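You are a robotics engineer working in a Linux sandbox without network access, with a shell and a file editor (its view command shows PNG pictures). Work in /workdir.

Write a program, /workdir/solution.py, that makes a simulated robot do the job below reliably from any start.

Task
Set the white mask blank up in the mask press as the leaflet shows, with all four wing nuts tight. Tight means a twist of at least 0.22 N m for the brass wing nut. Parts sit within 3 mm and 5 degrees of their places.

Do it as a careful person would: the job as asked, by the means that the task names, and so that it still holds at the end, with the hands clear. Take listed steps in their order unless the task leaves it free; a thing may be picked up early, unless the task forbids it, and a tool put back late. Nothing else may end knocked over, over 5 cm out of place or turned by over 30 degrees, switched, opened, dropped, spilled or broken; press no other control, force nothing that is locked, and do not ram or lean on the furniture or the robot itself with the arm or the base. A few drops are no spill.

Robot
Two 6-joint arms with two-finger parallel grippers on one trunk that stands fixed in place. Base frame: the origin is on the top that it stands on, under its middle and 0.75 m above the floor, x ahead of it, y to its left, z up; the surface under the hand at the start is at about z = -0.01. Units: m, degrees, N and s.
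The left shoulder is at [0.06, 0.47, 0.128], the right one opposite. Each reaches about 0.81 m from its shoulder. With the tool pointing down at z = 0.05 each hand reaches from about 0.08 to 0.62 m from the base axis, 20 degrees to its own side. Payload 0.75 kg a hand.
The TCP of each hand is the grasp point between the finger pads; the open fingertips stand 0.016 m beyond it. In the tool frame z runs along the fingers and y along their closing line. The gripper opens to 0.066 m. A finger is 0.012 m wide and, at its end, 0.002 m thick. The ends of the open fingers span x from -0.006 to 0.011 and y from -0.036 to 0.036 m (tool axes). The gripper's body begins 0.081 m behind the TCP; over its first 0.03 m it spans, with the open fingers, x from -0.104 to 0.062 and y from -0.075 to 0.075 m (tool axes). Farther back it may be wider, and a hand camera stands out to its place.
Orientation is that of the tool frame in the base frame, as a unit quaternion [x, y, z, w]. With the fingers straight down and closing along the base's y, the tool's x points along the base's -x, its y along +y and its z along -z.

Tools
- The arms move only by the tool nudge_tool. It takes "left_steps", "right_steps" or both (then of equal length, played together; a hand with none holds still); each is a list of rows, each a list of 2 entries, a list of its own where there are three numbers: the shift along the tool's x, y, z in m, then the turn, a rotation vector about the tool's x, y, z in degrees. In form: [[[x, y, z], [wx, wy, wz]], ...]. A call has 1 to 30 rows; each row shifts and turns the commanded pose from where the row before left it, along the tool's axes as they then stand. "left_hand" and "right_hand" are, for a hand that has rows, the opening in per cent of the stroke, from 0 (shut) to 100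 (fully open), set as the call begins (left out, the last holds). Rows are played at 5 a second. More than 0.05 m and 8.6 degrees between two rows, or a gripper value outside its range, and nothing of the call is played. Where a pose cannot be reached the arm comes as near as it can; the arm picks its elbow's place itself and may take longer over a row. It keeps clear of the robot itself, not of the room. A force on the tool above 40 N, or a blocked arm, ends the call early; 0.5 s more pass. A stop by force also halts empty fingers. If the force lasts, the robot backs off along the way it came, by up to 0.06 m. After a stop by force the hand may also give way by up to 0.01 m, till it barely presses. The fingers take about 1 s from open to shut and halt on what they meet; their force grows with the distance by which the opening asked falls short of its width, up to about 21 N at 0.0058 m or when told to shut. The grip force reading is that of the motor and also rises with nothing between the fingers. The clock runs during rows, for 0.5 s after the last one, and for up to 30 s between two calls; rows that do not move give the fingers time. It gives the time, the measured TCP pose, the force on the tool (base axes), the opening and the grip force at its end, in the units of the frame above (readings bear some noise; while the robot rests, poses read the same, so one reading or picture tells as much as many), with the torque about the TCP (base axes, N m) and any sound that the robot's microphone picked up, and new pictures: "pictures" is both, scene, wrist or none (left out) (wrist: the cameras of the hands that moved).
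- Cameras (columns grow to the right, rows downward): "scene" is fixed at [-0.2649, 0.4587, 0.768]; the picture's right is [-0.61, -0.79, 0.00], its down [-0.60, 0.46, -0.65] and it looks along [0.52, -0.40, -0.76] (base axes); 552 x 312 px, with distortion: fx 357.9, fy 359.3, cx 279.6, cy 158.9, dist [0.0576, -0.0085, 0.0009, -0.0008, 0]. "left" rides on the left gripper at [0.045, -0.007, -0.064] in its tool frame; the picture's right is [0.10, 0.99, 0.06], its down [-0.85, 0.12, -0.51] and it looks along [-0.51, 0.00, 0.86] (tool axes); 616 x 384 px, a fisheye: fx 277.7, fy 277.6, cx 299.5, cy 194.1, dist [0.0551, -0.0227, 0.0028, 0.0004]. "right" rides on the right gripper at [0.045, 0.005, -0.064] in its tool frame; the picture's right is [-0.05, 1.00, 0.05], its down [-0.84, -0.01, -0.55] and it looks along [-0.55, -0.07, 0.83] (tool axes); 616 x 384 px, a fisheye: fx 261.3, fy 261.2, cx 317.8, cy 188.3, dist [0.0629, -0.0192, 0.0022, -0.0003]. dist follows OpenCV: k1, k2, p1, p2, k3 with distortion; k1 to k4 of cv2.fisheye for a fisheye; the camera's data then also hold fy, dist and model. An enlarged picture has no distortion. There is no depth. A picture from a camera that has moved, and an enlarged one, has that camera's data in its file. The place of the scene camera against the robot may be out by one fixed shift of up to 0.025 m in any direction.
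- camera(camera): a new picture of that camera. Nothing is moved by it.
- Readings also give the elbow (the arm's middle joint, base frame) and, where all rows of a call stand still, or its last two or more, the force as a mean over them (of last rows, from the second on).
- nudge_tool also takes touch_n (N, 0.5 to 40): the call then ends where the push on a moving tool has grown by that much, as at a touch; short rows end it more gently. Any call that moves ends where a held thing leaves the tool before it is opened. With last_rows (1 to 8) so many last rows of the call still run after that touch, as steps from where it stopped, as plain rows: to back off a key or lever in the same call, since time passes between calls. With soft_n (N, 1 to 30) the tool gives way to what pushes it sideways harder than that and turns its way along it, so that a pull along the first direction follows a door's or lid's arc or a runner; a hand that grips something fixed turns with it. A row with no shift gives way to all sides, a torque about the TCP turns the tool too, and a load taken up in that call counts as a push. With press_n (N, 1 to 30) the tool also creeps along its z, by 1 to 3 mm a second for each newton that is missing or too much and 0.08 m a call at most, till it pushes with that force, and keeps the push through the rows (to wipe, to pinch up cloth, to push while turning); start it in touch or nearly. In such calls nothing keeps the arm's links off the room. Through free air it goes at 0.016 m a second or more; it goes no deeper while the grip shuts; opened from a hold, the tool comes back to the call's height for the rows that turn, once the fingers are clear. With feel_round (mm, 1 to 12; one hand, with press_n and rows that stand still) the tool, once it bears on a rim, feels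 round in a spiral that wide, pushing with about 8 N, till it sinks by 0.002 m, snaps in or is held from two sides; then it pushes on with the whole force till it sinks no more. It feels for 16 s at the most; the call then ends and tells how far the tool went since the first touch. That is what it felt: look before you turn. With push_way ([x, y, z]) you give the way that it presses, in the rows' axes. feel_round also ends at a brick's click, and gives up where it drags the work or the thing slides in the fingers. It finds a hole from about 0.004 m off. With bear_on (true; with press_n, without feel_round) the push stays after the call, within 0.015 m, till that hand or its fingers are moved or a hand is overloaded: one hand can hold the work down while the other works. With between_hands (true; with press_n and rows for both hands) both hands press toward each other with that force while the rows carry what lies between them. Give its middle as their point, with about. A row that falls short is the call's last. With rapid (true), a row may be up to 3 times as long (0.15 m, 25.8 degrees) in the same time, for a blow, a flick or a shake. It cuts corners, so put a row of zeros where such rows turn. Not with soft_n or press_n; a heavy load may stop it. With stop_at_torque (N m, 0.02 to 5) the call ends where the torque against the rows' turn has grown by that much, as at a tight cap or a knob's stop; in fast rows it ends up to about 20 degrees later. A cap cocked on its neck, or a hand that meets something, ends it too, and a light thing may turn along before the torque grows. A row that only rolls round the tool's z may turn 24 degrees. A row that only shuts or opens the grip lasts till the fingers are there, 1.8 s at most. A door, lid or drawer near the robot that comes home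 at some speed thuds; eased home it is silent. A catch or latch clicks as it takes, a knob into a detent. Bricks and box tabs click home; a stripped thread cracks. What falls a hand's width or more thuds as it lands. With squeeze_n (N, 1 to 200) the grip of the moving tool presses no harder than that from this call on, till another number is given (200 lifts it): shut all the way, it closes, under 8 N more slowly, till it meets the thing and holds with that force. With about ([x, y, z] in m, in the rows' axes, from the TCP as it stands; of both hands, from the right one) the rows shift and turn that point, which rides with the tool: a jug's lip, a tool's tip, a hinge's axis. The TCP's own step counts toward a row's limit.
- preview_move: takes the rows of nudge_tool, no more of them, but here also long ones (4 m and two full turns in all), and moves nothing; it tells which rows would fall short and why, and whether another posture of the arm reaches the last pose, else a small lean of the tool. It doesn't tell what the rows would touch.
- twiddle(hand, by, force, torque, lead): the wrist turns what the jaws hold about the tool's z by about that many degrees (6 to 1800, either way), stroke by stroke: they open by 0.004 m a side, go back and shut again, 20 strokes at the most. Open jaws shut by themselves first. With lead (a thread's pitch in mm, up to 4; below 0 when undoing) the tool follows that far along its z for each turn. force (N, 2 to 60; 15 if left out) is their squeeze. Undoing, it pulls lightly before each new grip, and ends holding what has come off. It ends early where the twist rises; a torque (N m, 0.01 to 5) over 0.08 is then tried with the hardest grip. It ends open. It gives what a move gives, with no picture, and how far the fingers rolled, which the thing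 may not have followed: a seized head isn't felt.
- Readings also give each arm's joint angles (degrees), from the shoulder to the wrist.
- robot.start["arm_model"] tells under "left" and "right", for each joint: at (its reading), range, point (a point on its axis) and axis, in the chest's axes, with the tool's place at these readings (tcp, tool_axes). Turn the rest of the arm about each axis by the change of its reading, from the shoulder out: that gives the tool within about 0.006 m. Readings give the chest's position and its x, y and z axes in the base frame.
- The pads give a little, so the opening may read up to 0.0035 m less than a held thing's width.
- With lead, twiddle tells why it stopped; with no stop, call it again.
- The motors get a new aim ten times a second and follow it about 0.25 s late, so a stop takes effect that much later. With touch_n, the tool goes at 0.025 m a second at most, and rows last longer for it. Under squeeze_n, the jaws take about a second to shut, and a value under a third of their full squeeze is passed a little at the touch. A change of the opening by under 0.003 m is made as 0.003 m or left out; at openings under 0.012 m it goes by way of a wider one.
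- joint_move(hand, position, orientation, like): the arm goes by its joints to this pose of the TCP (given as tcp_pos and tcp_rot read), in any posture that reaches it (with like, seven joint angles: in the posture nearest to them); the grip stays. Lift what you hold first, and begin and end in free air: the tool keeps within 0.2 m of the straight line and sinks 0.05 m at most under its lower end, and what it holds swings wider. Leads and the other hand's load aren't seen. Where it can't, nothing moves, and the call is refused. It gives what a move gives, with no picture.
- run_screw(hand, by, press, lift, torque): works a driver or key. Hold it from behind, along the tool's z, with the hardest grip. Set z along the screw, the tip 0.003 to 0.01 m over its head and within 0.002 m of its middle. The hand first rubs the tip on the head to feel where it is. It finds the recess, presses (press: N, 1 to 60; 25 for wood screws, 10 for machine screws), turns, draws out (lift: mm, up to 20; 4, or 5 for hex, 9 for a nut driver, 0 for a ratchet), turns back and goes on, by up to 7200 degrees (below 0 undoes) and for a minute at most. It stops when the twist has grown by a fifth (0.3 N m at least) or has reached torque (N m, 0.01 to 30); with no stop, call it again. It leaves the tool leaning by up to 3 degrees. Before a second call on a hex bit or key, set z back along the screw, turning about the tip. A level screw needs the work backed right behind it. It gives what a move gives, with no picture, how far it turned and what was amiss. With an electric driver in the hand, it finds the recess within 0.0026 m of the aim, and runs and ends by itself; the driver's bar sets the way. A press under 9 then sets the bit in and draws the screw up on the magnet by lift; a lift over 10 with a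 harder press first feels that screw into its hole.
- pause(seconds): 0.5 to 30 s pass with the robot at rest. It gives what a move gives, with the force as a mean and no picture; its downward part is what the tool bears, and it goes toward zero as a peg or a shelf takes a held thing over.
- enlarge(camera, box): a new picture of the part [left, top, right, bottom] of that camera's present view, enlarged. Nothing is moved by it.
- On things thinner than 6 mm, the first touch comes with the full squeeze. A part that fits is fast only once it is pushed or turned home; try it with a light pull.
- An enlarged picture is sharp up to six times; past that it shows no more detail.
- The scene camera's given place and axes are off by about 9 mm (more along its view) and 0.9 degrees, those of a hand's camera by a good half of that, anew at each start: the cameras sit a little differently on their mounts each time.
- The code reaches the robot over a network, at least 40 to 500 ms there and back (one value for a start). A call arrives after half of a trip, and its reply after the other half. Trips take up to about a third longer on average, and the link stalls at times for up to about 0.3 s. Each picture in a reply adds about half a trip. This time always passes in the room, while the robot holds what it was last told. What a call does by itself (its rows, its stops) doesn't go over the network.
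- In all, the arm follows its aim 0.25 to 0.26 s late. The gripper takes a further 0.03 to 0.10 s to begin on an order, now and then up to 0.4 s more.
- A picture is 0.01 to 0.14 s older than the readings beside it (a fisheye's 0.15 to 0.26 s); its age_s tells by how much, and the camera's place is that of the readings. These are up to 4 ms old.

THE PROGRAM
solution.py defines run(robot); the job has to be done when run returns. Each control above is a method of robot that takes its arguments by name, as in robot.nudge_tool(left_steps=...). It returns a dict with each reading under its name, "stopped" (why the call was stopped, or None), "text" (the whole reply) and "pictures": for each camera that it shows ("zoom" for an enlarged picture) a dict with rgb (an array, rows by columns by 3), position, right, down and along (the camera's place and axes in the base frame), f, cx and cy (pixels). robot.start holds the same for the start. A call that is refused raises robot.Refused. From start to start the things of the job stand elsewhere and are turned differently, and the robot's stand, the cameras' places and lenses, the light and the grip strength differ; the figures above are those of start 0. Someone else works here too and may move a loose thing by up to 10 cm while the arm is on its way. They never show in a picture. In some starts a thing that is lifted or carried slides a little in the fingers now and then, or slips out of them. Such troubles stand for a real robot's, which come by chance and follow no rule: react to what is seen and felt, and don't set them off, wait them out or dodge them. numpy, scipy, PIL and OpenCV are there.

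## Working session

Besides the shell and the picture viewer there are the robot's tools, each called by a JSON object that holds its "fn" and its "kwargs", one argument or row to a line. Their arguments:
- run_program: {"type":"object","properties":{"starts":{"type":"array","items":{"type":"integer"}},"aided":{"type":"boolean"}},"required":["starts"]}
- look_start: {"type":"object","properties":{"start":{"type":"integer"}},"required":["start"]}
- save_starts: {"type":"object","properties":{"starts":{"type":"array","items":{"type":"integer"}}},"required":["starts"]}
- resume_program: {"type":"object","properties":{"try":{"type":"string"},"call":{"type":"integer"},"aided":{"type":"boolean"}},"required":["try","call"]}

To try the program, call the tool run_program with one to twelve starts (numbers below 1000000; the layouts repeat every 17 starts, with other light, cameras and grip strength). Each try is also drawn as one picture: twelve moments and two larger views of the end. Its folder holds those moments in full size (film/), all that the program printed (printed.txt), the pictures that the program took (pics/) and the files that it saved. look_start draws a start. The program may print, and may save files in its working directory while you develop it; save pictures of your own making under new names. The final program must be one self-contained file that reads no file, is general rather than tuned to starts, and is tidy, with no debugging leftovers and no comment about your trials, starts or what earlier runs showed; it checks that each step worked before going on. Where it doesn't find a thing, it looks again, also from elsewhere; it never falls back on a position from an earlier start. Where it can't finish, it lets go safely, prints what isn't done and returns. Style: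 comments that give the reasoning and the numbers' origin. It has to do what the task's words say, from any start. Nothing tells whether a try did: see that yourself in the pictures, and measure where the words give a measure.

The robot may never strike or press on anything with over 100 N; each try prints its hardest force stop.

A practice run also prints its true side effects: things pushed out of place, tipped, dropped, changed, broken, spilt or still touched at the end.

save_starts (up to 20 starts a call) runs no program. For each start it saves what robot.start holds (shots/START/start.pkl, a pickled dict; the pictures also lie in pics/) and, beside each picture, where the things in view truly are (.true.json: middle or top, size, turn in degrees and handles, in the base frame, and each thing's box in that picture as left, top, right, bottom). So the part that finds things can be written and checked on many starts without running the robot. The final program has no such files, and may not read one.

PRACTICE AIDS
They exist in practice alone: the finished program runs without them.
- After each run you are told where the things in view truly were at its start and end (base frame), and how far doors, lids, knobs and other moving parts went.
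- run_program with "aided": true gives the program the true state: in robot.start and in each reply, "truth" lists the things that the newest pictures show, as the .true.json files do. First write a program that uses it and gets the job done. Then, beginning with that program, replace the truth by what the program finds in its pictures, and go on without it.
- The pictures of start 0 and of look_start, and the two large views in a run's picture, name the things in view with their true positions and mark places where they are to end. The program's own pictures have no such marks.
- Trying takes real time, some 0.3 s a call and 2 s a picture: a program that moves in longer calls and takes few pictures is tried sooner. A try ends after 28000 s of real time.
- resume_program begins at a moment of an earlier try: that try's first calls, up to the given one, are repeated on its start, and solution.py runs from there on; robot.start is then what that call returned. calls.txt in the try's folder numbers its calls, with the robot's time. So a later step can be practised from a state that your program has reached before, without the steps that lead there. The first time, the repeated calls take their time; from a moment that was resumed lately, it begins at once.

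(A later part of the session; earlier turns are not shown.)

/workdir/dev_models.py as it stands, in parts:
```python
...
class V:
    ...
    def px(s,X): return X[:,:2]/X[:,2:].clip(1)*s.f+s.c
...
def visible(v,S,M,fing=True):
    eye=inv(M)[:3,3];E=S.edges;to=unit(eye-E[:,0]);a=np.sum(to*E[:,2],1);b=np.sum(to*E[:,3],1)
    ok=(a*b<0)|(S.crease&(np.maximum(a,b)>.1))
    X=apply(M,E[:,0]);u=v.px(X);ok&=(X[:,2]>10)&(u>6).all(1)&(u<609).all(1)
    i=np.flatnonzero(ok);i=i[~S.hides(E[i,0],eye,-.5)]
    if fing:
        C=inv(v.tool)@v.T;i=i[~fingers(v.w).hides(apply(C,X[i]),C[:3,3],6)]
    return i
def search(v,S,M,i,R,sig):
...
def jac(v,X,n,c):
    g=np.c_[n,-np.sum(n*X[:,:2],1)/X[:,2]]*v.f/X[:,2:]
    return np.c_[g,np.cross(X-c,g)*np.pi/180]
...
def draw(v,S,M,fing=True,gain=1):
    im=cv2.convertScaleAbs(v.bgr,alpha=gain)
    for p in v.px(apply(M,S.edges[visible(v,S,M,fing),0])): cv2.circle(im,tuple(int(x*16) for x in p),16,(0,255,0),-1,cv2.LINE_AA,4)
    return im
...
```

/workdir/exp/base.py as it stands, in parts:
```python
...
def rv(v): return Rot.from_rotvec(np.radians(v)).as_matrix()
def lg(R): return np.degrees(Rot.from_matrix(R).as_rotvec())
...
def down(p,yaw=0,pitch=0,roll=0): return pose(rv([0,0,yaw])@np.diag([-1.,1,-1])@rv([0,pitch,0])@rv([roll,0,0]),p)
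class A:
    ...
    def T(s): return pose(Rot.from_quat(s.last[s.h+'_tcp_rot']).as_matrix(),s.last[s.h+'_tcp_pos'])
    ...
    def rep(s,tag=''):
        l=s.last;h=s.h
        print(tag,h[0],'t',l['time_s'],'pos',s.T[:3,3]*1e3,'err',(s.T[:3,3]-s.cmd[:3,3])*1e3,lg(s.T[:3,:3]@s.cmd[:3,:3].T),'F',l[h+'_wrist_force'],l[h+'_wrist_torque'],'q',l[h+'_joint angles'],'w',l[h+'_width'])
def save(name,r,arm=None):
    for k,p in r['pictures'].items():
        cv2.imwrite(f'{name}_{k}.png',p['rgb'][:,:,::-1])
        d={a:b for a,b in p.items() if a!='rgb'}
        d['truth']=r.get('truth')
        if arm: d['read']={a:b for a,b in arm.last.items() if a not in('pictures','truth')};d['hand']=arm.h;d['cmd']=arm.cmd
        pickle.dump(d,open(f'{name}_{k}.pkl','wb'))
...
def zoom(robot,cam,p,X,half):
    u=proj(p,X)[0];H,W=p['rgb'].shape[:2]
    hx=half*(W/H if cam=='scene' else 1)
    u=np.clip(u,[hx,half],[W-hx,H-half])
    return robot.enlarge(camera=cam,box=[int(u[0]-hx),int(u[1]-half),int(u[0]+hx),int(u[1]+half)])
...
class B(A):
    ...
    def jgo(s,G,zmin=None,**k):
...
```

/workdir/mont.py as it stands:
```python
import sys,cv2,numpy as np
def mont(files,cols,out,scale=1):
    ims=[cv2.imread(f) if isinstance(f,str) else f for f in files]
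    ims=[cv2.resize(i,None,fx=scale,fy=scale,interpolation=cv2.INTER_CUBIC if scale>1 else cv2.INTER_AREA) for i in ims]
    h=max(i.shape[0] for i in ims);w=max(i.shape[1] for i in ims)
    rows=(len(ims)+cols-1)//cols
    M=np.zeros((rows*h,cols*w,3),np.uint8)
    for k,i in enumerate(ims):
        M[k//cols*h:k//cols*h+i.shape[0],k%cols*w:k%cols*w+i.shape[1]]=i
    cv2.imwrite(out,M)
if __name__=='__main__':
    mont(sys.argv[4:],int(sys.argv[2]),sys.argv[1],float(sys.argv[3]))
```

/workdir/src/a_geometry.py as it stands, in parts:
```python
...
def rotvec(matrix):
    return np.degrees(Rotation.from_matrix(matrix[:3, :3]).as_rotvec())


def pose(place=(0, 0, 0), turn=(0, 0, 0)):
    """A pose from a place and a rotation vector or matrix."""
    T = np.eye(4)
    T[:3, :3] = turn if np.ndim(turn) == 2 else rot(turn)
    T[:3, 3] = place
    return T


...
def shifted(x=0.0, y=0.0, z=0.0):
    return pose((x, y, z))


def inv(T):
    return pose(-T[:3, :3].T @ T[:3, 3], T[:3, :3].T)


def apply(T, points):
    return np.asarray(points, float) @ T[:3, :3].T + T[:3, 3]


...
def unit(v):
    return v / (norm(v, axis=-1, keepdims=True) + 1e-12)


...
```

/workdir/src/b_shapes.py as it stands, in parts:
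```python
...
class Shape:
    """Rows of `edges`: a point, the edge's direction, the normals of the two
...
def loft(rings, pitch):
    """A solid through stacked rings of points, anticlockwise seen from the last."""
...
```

View /workdir/tmp/a.png

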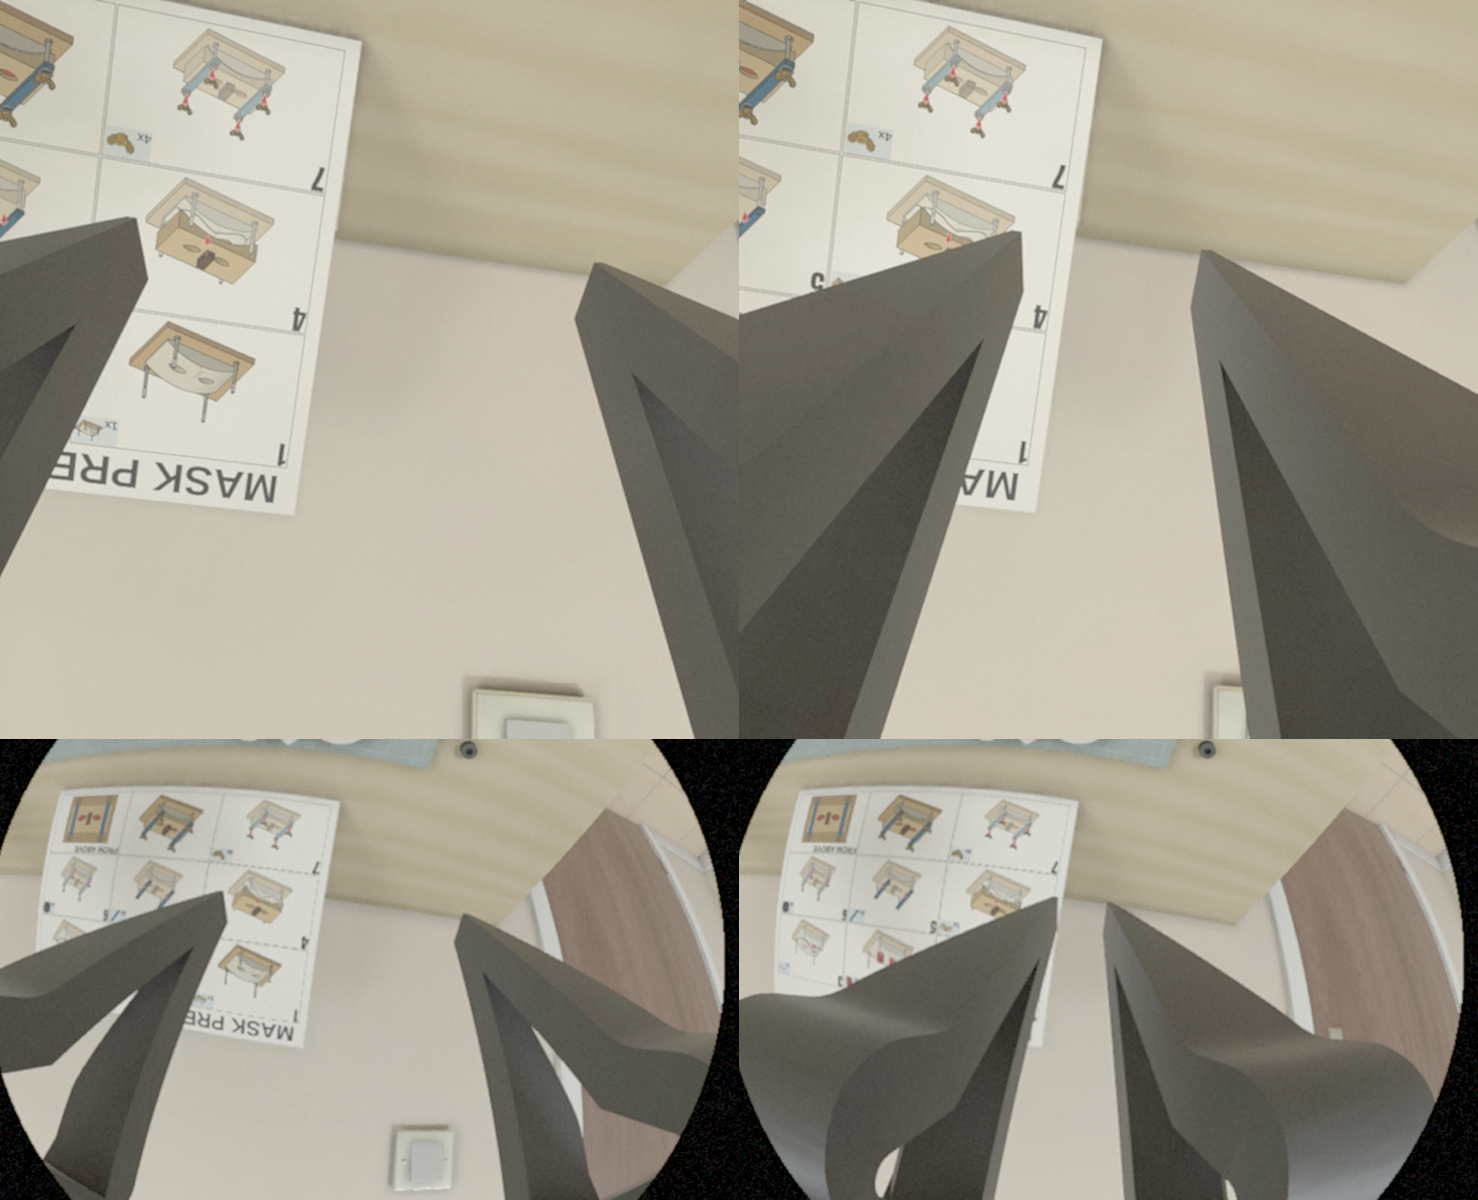

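```bash
cd /workdir; cat >> dev_models.py <<'E'
def fing(p,w):
    S=Shape()
    for s in(1,-1):
        base=np.array([[p['xa'],p['yi'],-30],[p['xo'],p['yo'],-30],[p['xb'],p['yo'],-30],[p['xb'],p['yi'],-30]])
        tip=np.array([[p['x0'],p['y0'],16],[p['x0'],p['y0']+p['t'],16],[p['x1'],p['y0']+p['t'],p['z1']],[p['x1'],p['y0'],p['z1']]])
        r=(np.array([base,tip])+[0,w/2,0])*[1,s,1]
        L=loft(r[:,::s],1.0);L=Shape([L.edges[L.edges[:,0,2]>-22]],L.solids);S+=L
    return S
P_fing=dict(xa=22,yi=0,xo=22,yo=18,xb=-12,x0=6,x1=-6,y0=0,t=2,z1=16)
class VS(V):
    def __init__(s,st,h):
        D=pickle.load(open(f'/workdir/shots/{st}/start.pkl','rb'));d=D['pictures'][h];s.d=d;s.name=f'{st}{h}'
        U,_,W=np.linalg.svd(np.c_[d['right'],d['down'],d['along']]);s.T=pose(d['position']*1e3,U@W);s.f=300.;s.c=np.array([308.,308])
        x,y=np.meshgrid((np.arange(616)-308)/300,(np.arange(616)-308)/300);r=np.hypot(x,y)+1e-9;t=np.arctan(r);k=d['dist'];e=t*(1+k[0]*t**2+k[1]*t**4+k[2]*t**6+k[3]*t**8)/r
        s.bgr=cv2.remap(d['rgb'][:,:,::-1].copy(),(x*e*d['f']+d['cx']).astype('f4'),(y*e*d['fy']+d['cy']).astype('f4'),1,borderMode=1)
        s.im=cv2.GaussianBlur(np.log(s.bgr.astype(np.float32)+25),(0,0),.8)
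        s.tool=pose(np.array(D[h+'_tcp_pos'])*1e3,Rotation.from_quat(D[h+'_tcp_rot']).as_matrix());s.w=D[h+'_width']*1e3
E
cat > tmp/m6.py <<'E'
from dev_models import *
groups=[[V(f'runs/006_start9/fing{w}_zoom') for w in(100,70,40,20)]]+[[VS(s,h)] for s in list(range(18))+[23,40,1000,5003] for h in('left','right')]
for g in groups:
    for v in g: v.im=cv2.GaussianBlur(v.bgr.astype(np.float32)/120,(0,0),.8);v.im=np.maximum(v.im,.42)
p=dict(P_fing)
M0=[inv(g[0].T)@g[0].tool for g in groups]
def start(g,M,p):
    best=None;v=g[0];S=fing(p,v.w);rng=np.random.default_rng(0)
    for j in range(10):
        Mm=pose(rng.normal(0,3,3)*(j>0))@M
        for R in(25,15,10,6,4):
            i=visible(v,S,Mm,False);m,n,w=search(v,S,Mm,i,R,R)
            for it in range(3):
                X=apply(Mm,S.edges[i,0]);r=np.sum((m-v.px(X))*n,1);J=jac(v,X,n,X[0])[:,:3];W=w/(1+(r/(R*.3))**2)
                Mm=pose(np.linalg.solve(J.T@(J*W[:,None])+np.eye(3),J.T@(W*r)))@Mm
        sc=np.mean(w*np.exp(-.5*(r/2)**2))
        if best is None or sc>best[0]: best=sc,Mm
    return best[1]
free=[k for k in p if k not in('xo',)]
for rnd in range(2):
  Ms=[start(g,M,p) for g,M in zip(groups,M0)]
  for R in(20,15,12,10,8,6,4,3,3)[rnd*3:]:
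    K=len(free);H=np.eye(K+6*len(groups))*1e-2;gr=np.zeros(len(H));sc=[]
    for a,g in enumerate(groups):
        M=Ms[a];ix=np.r_[:K,K+6*a:K+6*a+6]
        for v in g:
            S=fing(p,v.w);i=visible(v,S,M,False);m,n,w=search(v,S,M,i,R,R)
            D=[]
            for k in free:
                for e in(1e-4,-1e-4):
                    q={**p,k:p[k]+e};q['xo']=q['xa'];S2=fing(q,v.w)
                    if len(S2.edges)==len(S.edges):break
                D.append((S2.edges[i,0]-S.edges[i,0])/e)
            X=apply(M,S.edges[i,0]);r=np.sum((m-v.px(X))*n,1);J=jac(v,X,n,np.zeros(3));W=w/(1+(r/(R*.3))**2)*(1 if a==0 else .2)
            J=np.c_[np.einsum('ni,nik->nk',J[:,:3]@M[:3,:3],np.stack(D,2)),J];H[np.ix_(ix,ix)]+=J.T@(J*W[:,None]);gr[ix]+=J.T@(W*r);sc.append(np.mean(w*np.exp(-.5*r*r)))
        E=M@inv(M0[a]);e=np.r_[E[:3,3],rotvec(E)];Pw=1/np.array([3,3,4,.3,.3,.3])**2;H[ix[K:],ix[K:]]+=Pw;gr[ix[K:]]-=Pw*e
    d=np.linalg.solve(H,gr)
    for k,x in zip(free,d): p[k]+=x
    p['xo']=p['xa']
    Ms=[pose(d[K+6*a:][:3],d[K+6*a+3:][:3])@M for a,M in enumerate(Ms)]
  print({k:round(float(x),2) for k,x in p.items()});print(np.array(sc))
E=np.array([np.r_[(M0[a]@inv(M))[:3,3],rotvec(M0[a]@inv(M))] for a,M in enumerate(Ms)]);print(E[[0,19,20]],E.mean(0),E.std(0),np.abs(E).max(0))
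mont([draw(v,fing(p,v.w),M,False,1.5) for v,M in((groups[0][0],Ms[0]),(groups[0][2],Ms[0]),(groups[5][0],Ms[5]))],3,'tmp/a.png')
E
time ./py tmp/m6.py
```

```text
{'xa': 25.37, 'yi': 1.82, 'xo': 25.37, 'yo': 8.06, 'xb': -15.47, 'x0': 10.2, 'x1': -0.1, 'y0': -2.45, 't': -0.61, 'z1': 13.97}
[0.34 0.3  0.34 0.22 0.67 0.64 0.63 0.59 0.68 0.67 0.62 0.64 0.6  0.62 0.59 0.58 0.61 0.57 0.65 0.44 0.11 0.6  0.61 0.64 0.68 0.64 0.6  0.64 0.65 0.31 0.56 0.5  0.64 0.5  0.61 0.55 0.54 0.38 0.58
 0.6  0.56 0.64 0.59 0.58 0.64 0.67 0.64 0.6 ]
{'xa': 25.19, 'yi': 2.3, 'xo': 25.19, 'yo': 2.73, 'xb': -16.28, 'x0': 10.52, 'x1': 0.75, 'y0': -2.67, 't': -0.01, 'z1': 15.15}
[0.45 0.41 0.41 0.26 0.88 0.83 0.79 0.79 0.88 0.9  0.8  0.85 0.78 0.77 0.72 0.79 0.75 0.7  0.83 0.54 0.37 0.79 0.78 0.85 0.89 0.86 0.78 0.63 0.86 0.35 0.68 0.62 0.83 0.56 0.77 0.71 0.73 0.43 0.74
 0.75 0.68 0.85 0.72 0.74 0.77 0.89 0.83 0.79]
[[-1.51  2.41  8.63  1.19  0.94 -0.79]
 [ 2.11 -1.65 16.2  -0.64  0.07 -0.  ]
 [-4.12 -3.66  7.43  0.35 -0.17  0.1 ]] [ 0.05 -1.9   5.1   0.03  0.04 -0.01] [3.08 2.97 7.27 0.44 0.18 0.39] [ 6.99  6.33 19.33  1.19  0.94  0.87]
real	0m13.582s
user	0m13.176s
sys	0m0.356s
```

View /workdir/tmp/a.png

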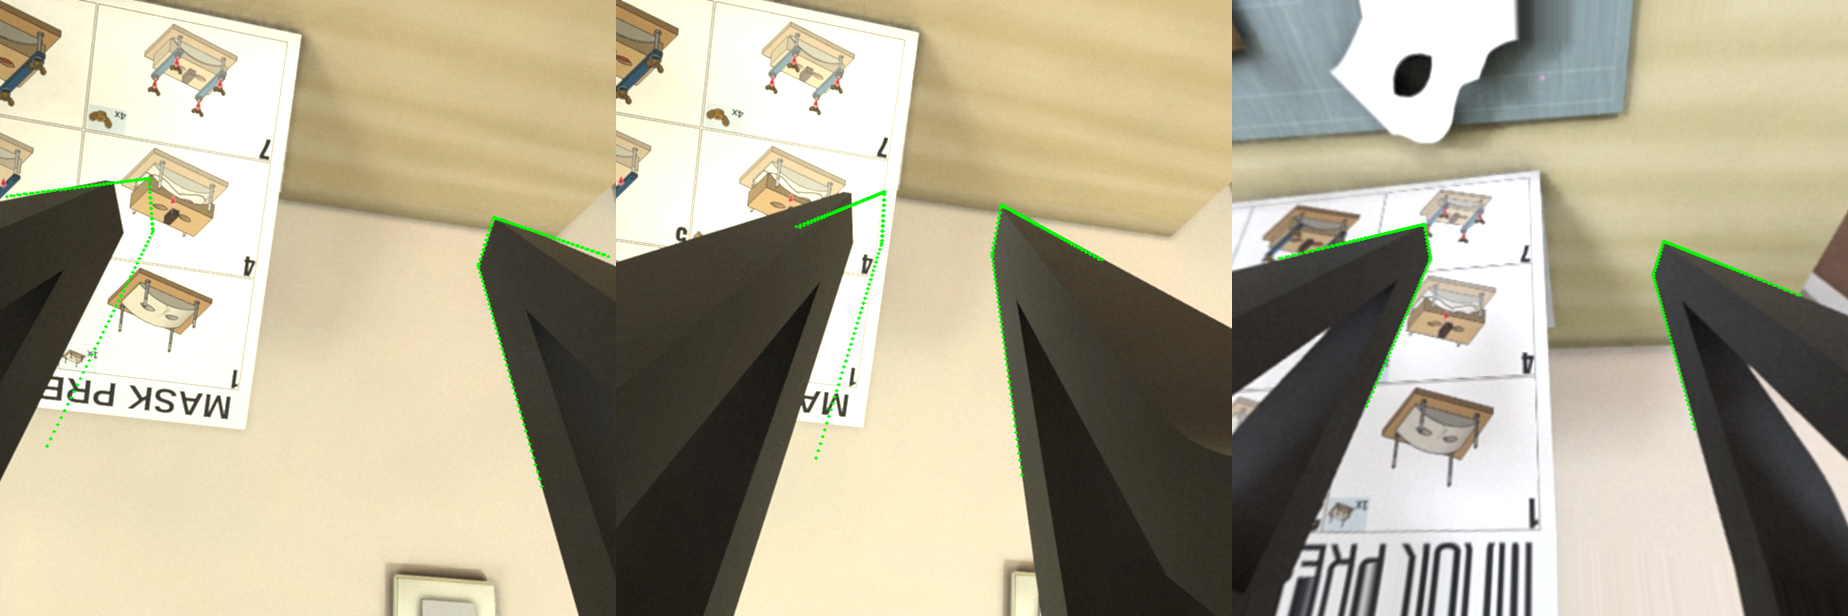

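```bash
cd /workdir; cat > tmp/m7.py <<'E'
from dev_models import *
vs=[V(f'runs/006_start9/fing{w}_zoom') for w in(100,40)]
U=np.array([[[(136,218),(148,278),(126,217)],[(595,262),(575,318),(604,264)]],[[(1021,232),(1024,290),(1011,231)],[(1201,250),(1191,307),(1211,250)]]],float);U[1,...,0]-=739;U=(U+.5)/1.2-.5
M0=inv(vs[0].T)@vs[0].tool;print(inv(M0)[:3,3],vs[0].w,vs[1].w)
def res(x):
    out=[]
    for v,u in zip(vs,U):
        for s,uu in zip((-1,1),u):
            P=(x[:9].reshape(3,3)+[0,v.w/2,0])*[1,s,1]+[0,x[9],0]
            out.append(v.px(apply(pose(turn=x[10:])@M0,P))-uu)
    return np.r_[np.ravel(out),x[10:]*2]
r=least_squares(res,[6,0,16,-6,0,16,6,2,16,0,0,0,0.]);print(r.x,r.fun)
E
./py tmp/m7.py
```

```text
[ 50.95  -1.82 -65.25] 65.9 25.9
[15.97 -0.01  8.29  6.22 -0.05  8.46 15.87  1.46  8.5  -2.6   0.01 -0.13  0.13] [ 0.19 -0.04  0.01  0.15  0.29  0.01  0.18  0.52 -0.03 -0.1   0.38 -0.38  0.17 -0.01 -0.88  0.5   0.1   0.03  0.18 -0.4  -0.72 -0.71  0.03  0.41  0.01 -0.26  0.25]
```

```bash
cd /workdir; ./py - <<'E'
import re
s=open('dev_models.py').read()
s=s.replace("[[p['x0'],p['y0'],16],[p['x0'],p['y0']+p['t'],16],","[[p['x0'],p['y0'],p['z1']],[p['x0'],p['y0']+p['t'],p['z1']],")
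s=s.replace("P_fing=dict(xa=22,yi=0,xo=22,yo=18,xb=-12,x0=6,x1=-6,y0=0,t=2,z1=16)","P_fing=dict(xa=14,yi=0,xo=14,yo=18,xb=-15,x0=11,x1=1.25,y0=0,t=1.5,z1=14)")
open('dev_models.py','w').write(s)
s=open('tmp/m6.py').read()
s=s.replace("not in('xo',)","not in('xo','y0','yi','t')").replace("range(10)","range(25)")
open('tmp/m6.py','w').write(s)
E
./py tmp/m6.py
```

```text
{'xa': 25.12, 'yi': 0.0, 'xo': 25.12, 'yo': -0.41, 'xb': -10.58, 'x0': 7.71, 'x1': -2.56, 'y0': 0.0, 't': 1.5, 'z1': 17.78}
[0.43 0.48 0.24 0.17 0.8  0.78 0.74 0.79 0.85 0.87 0.72 0.8  0.78 0.34 0.7  0.69 0.71 0.66 0.8  0.24 0.22 0.8  0.44 0.74 0.86 0.78 0.75 0.76 0.81 0.33 0.68 0.62 0.74 0.48 0.69 0.74 0.49 0.77 0.48
 0.45 0.74 0.76 0.62 0.68 0.69 0.85 0.79 0.77]
{'xa': 25.5, 'yi': 0.0, 'xo': 25.5, 'yo': -0.99, 'xb': -9.47, 'x0': 8.7, 'x1': -1.53, 'y0': 0.0, 't': 1.5, 'z1': 16.27}
[0.41 0.3  0.27 0.13 0.84 0.81 0.79 0.83 0.91 0.92 0.74 0.83 0.83 0.84 0.74 0.69 0.75 0.7  0.86 0.56 0.35 0.85 0.86 0.79 0.92 0.83 0.8  0.82 0.84 0.57 0.71 0.65 0.77 0.46 0.7  0.78 0.78 0.83 0.74
 0.68 0.77 0.79 0.61 0.68 0.72 0.89 0.84 0.82]
[[ -4.92   5.52 -14.7    0.13  -0.05   1.38]
 [  1.97   0.48  10.88  -0.77   0.2    0.05]
 [ -3.94  -0.99   1.57   0.62  -0.25   0.03]] [-0.23  0.04  0.16  0.   -0.01  0.06] [3.36 2.89 6.65 0.48 0.2  0.48] [ 9.28  8.24 14.71  0.94  0.45  1.38]
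```

View /workdir/tmp/a.png

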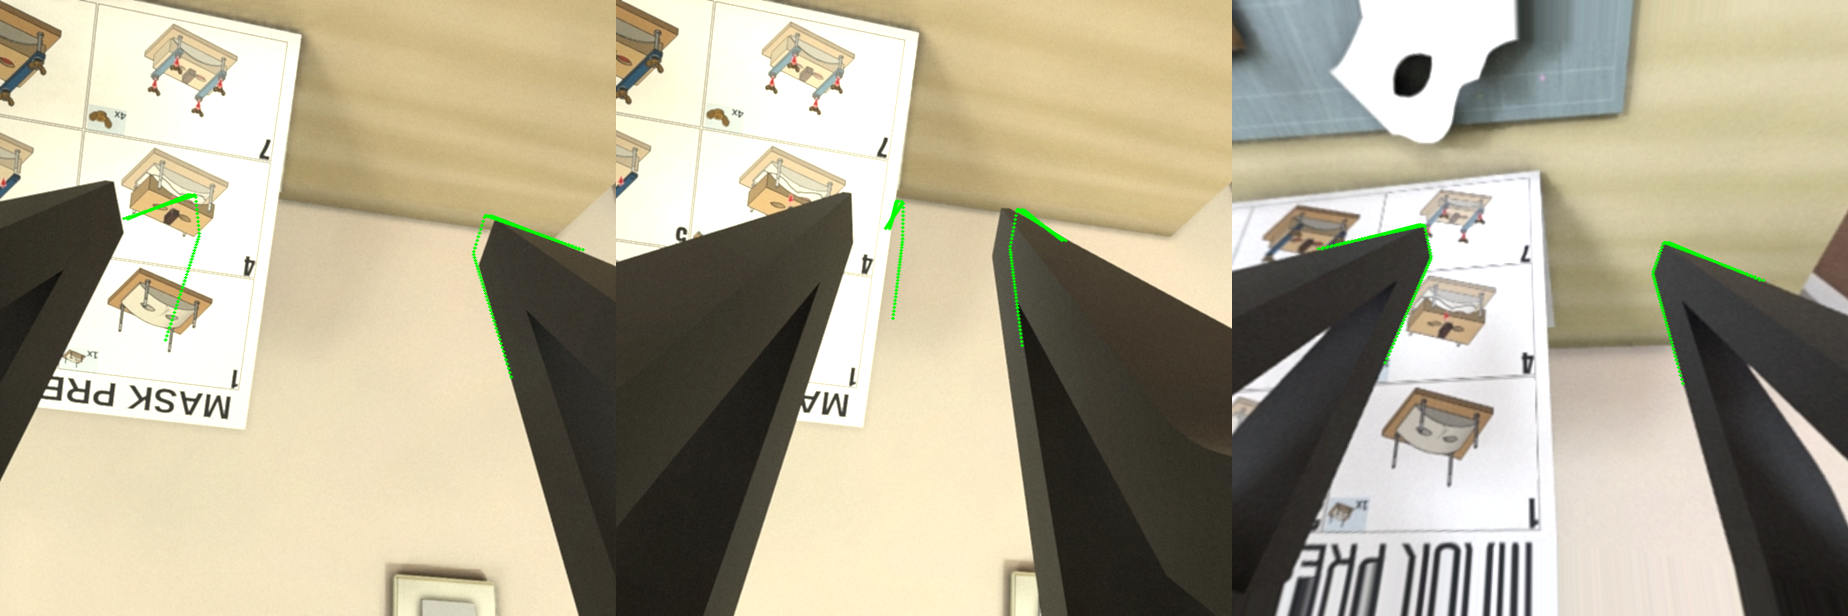

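```bash
cd /workdir; cat >> tmp/m7.py <<'E'
x=r.x;M=pose(turn=x[10:])@M0@shifted(y=x[9])
pts={0:[(0,-1,(0,272)),(0,1,(739,358)),(1,-1,(0,468))],1:[(0,-1,(0,573)),(0,1,(693,739)),(1,-1,(141,739)),(1,1,(510,739))],2:[(0,-1,(0,246)),(0,1,(739,322)),(1,-1,(0,316)),(1,1,(739,396))]}
for k,L in pts.items():
    N=[]
    for j,s,u in L:
        v=vs[j];P=apply(M,(x[3*k:3*k+3]+[0,v.w/2,0])*[1,s,1]);d=np.r_[(np.array(u)/1.2-v.c)/v.f,1];N.append(unit(np.cross(P,d))@M[:3,:3]*[1,s,1])
    d=np.linalg.svd(N);print(k,d[1],d[2][-1]/d[2][-1][2]*-46)
pickle.dump(M@shifted(11.1-6.1,0,8.4-14),open('tmp/fM.pkl','wb'))
E
./py tmp/m7.py
```

```text
[ 50.95  -1.82 -65.25] 65.9 25.9
[15.97 -0.01  8.29  6.22 -0.05  8.46 15.87  1.46  8.5  -2.6   0.01 -0.13  0.13] [ 0.19 -0.04  0.01  0.15  0.29  0.01  0.18  0.52 -0.03 -0.1   0.38 -0.38  0.17 -0.01 -0.88  0.5   0.1   0.03  0.18 -0.4  -0.72 -0.71  0.03  0.41  0.01 -0.26  0.25]
0 [1.71 0.25 0.  ] [  9.78   3.6  -46.  ]
1 [1.98 0.25 0.01] [-17.29   4.74 -46.  ]
2 [2.   0.1  0.02] [  5.78  27.58 -46.  ]
```

```bash
cd /workdir; ./py - <<'E'
import re
s=open('dev_models.py').read()
s=s.replace("P_fing=dict(xa=14,yi=0,xo=14,yo=18,xb=-15,","P_fing=dict(xa=20.8,yi=4.2,xo=17,yo=29,xb=-16,")
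open('dev_models.py','w').write(s)
s=open('tmp/m6.py').read()
s=s.replace("not in('xo','y0','yi','t')","not in()").replace("q['xo']=q['xa'];","").replace("    p['xo']=p['xa']\n","").replace("(20,15,12,10,8,6,4,3,3)","(12,10,8,8,6,4,3,3,3)")
open('tmp/m6.py','w').write(s)
E
./py tmp/m6.py
```

```text
{'xa': 23.57, 'yi': 4.42, 'xo': 16.8, 'yo': 22.98, 'xb': -17.44, 'x0': 9.37, 'x1': -1.18, 'y0': -0.03, 't': 0.17, 'z1': 15.01}
[0.69 0.91 0.67 0.66 0.93 0.84 0.86 0.82 0.95 0.95 0.75 0.78 0.87 0.85 0.83 0.77 0.85 0.73 0.88 0.78 0.49 0.87 0.88 0.78 0.96 0.92 0.9  0.89 0.87 0.8  0.75 0.72 0.79 0.72 0.75 0.79 0.8  0.88 0.82
 0.79 0.77 0.79 0.74 0.78 0.71 0.89 0.86 0.84]
{'xa': 23.62, 'yi': 4.45, 'xo': 16.66, 'yo': 23.33, 'xb': -17.59, 'x0': 9.29, 'x1': -1.26, 'y0': -0.03, 't': 0.23, 'z1': 15.2}
[0.71 0.91 0.66 0.66 0.92 0.84 0.86 0.81 0.94 0.94 0.75 0.79 0.85 0.84 0.83 0.77 0.85 0.72 0.88 0.77 0.38 0.86 0.87 0.79 0.96 0.91 0.89 0.89 0.87 0.79 0.77 0.71 0.8  0.72 0.75 0.78 0.78 0.89 0.81
 0.8  0.76 0.79 0.74 0.79 0.7  0.9  0.86 0.84]
[[ 1.34  2.22  9.42  0.07  0.59  0.05]
 [ 2.09  1.33 10.25 -0.38  0.14  0.04]
 [-4.27 -1.96  1.    0.03 -0.07  0.3 ]] [-0.08  0.    0.13  0.    0.03  0.07] [3.4  3.13 6.83 0.2  0.13 0.29] [11.1   9.1  14.11  0.39  0.59  0.64]
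```

```bash
cd /workdir
cat > exp/e3.py <<'E'
def run(robot):
    L,R=B(robot,'left'),B(robot,'right')
    tr={}
    for t in robot.start['truth']: tr.setdefault(t['name'],[]).append(t)
    def look(a,name,X,G,half):
        r=a.jgo(G,still=3,pictures='wrist');a.rep(name)
        save(name,zoom(robot,a.h,r['pictures'][a.h],X,half),a)
    R.jgo(down([.3,-.2,.25],90))
    L.jgo(down([.3,.3,.3],-90,-50))
    look(L,'hand0',[.3,-.2,.33],down([.3,.1,.33],-90,-55),75)
    R.jgo(down([.3,-.2,.25],0))
    look(L,'hand1',[.3,-.2,.33],down([.3,.1,.33],-90,-55),75)
    R.jgo(down([.35,-.45,.25],0))
    L.jgo(down([.25,.3,.2],-60,0))
    X=np.array(tr['red eye block'][1]['centre'])
    look(L,'blk0',X,down(X+[0.02,0,.08],-73,20),75)
    look(L,'blk1',X,down(X+[0,0,.08],-163,0),75)
    for G in (down([.122,.351,.012],-62),down([.122,.351,.012],118-20),down([.075,.017,.012],-90),down([.075,.017,.012],-170),down([.3,-.2,.1],-60)):
        D=np.linalg.inv(L.cmd)@G
        r=robot.preview_move(left_steps=[[D[:3,3].tolist(),lg(D[:3,:3]).tolist()]]);print({k:v for k,v in r.items() if k!='truth'})
    L.jgo(down([.2,.2,.2],-60,0))
    P=np.array(tr['mask press'][0]['centre']);X=P+rv([0,0,-83])@[-.076,-.0685,.05]
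    look(L,'stud',X,down(X+[0,0.0,.035],-90,-35),36)
    look(L,'base',[.06,-.47,.05],down([.2,.0,.25],-100,-40),80)
    look(L,'pole',[.0,0,.1],down([.2,.15,.25],-140,-40),130)
    save('wide',robot.enlarge(camera='left',box=[60,0,556,200]),L)
E
cat exp/base.py exp/e3.py > solution.py
```

```text
(no output)
```

{"fn": "run_program", "kwargs": {
  "starts": [10],
  "aided": true
}}

```text
start 10: the program ran to its end; ended at 35 s after 26 calls; force stops 0; side effects: none; picture: runs/007_start10/film.png
truly, at the start (base frame, m): mask press middle [0.285, -0.023, 0.06], turned -83.0 degrees; red eye block middle [0.247, 0.186, 0.03], turned 145.0 degrees; red eye block middle [0.118, 0.242, 0.005], turned 107.0 degrees; white mask blank middle [0.406, 0.278, 0.023], turned 6.0 degrees; wooden top mould middle [0.389, -0.269, 0.04], turned 101.0 degrees; blue clamp bar middle [0.292, -0.314, 0.011], turned -174.0 degrees; blue clamp bar middle [0.214, -0.303, 0.011], turned -1.0 degrees; black collar middle [0.196, 0.191, 0.01], turned -118.0 degrees; black collar middle [0.318, 0.355, 0.01], turned 88.0 degrees; black collar middle [0.227, 0.326, 0.01], turned -69.0 degrees; black collar middle [0.264, 0.379, 0.001], turned -13.0 degrees; brass wing nut middle [0.164, 0.371, 0.006], turned 17.0 degrees; brass wing nut middle [0.22, 0.275, 0.015], turned -164.0 degrees; brass wing nut middle [0.285, 0.222, 0.015], turned -153.0 degrees; brass wing nut middle [0.291, -0.18, 0.015], turned 114.0 degrees; press project board middle [0.307, -0.027, 0.001], turned -84.0 degrees
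truly, at the end (base frame, m): mask press middle [0.285, -0.023, 0.06], turned -83.0 degrees; red eye block middle [0.247, 0.186, 0.03], turned 145.0 degrees; red eye block middle [0.118, 0.242, 0.005], turned 107.0 degrees; white mask blank middle [0.406, 0.278, 0.023], turned 6.0 degrees; wooden top mould middle [0.389, -0.269, 0.04], turned 101.0 degrees; blue clamp bar middle [0.292, -0.314, 0.011], turned -174.0 degrees; blue clamp bar middle [0.214, -0.303, 0.011], turned -1.0 degrees; black collar middle [0.196, 0.191, 0.01], turned -118.0 degrees; black collar middle [0.318, 0.355, 0.01], turned 88.0 degrees; black collar middle [0.227, 0.326, 0.01], turned -69.0 degrees; black collar middle [0.264, 0.379, 0.001], turned -13.0 degrees; brass wing nut middle [0.164, 0.371, 0.006], turned 17.0 degrees; brass wing nut middle [0.22, 0.275, 0.015], turned -164.0 degrees; brass wing nut middle [0.285, 0.222, 0.015], turned -153.0 degrees; brass wing nut middle [0.291, -0.18, 0.015], turned 114.0 degrees; press project board middle [0.307, -0.027, 0.001], turned -84.0 degrees
dy; short by 0.008 m and 6.0 degrees; no clear posture reaches the last pose from here; it does with the tool turned by [4.0, 14.0, 0.0] degrees about the base axes)", 'pictures': {}}
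{'stopped': None, 'text': 'left hand would fall short: row 1 (row 1: joint 6 at its end (1 is at the shoulder); short by 0.025 m and 19.0 degrees; no clear posture reaches the last pose from here; it does with the tool turned by [9.0, 12.0, 0.0] degrees about the base axes)', 'left hand would fall short': 'row 1 (row 1: joint 6 at its end (1 is at the shoulder); short by 0.025 m and 19.0 degrees; no clear posture reaches the last pose from here; it does with the tool turned by [9.0, 12.0, 0.0] degrees about the base axes)', 'pictures': {}}
{'stopped': None, 'text': "left hand would fall short: row 1 (row 1: the arm would meet the robot's body; short by 0.037 m and 11.0 degrees; no clear posture reaches the last pose from here)", 'left hand would fall short': "row 1 (row 1: the arm would meet the robot's body; short by 0.037 m and 11.0 degrees; no clear posture reaches the last pose from here)", 'pictures': {}}
{'stopped': None, 'text': "left hand would fall short: row 1 (row 1: the arm would meet the robot's body; short by 0.051 m and 1.0 degrees; no clear posture reaches the last pose from here; it does with the tool turned by [30.0, 5.0, 0.0] degrees about the base axes)", 'left hand would fall short': "row 1 (row 1: the arm would meet the robot's body; short by 0.051 m and 1.0 degrees; no clear posture reaches the last pose from here; it does with the tool turned by [30.0, 5.0, 0.0] degrees about the base axes)", 'pictures': {}}
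{'stopped': None, 'text': 'left hand would fall short: row 1 (row 1: the arm is stretched; short by 0.132 m and 29.0 degrees; no clear posture reaches the last pose from here)', 'left hand would fall short': 'row 1 (row 1: the arm is stretched; short by 0.132 m and 29.0 degrees; no clear posture reaches the last pose from here)', 'pictures': {}}
stud l t 29.7 pos [210.8  45.5 145.8] err [3.05 1.41 0.8 ] [ 0.44 -0.47  0.66] F [-0.2, 0.5, 3.8] [0.17, 0.05, -0.02] q [64.5, 1.7, 0.0, 111.0, 22.4, 37.5, -39.3] w 0.066
base l t 31.6 pos [201.8   2.6 245. ] err [ 1.8  2.6 -5. ] [ 0.76 -0.3   0.59] F [-4.5, 8.3, -4.6] [-0.06, -0.03, 0.2] q [64.7, 4.0, 0.0, 90.5, 26.1, 54.6, -44.2] w 0.066
pole l t 34.2 pos [200.7 148.5 246.7] err [ 0.7 -1.5 -3.3] [ 0.83  0.1  -0.11] F [4.5, -8.2, 2.3] [0.07, -0.09, 0.2] q [45.2, -3.5, 0.0, 99.3, 39.3, 89.1, -97.0] w 0.066
```

```bash
cd /workdir; R=$(ls -d runs/* | tail -1); ./py - <<E
import cv2,numpy as np,pickle
from mont import mont
mont([(255*(cv2.imread(f'$R/{n}_zoom.png')/255.)**.6).astype('u1') for n in 'hand0 hand1 blk0 blk1 stud base pole wide'.split()],4,'tmp/a.png',.78)
for n in('hand0','hand1','wide'):
    d=pickle.load(open(f'$R/{n}_zoom.pkl','rb'));print(d['position'],d['f'],d['cx'],d['cy'])
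E
```

```text
[0.2955 0.1878 0.3241] 1013.3 385.8 332.4
[0.2955 0.1878 0.3241] 1013.3 385.8 332.4
[0.2605 0.2049 0.2668] 171.7 368.0 368.0
```

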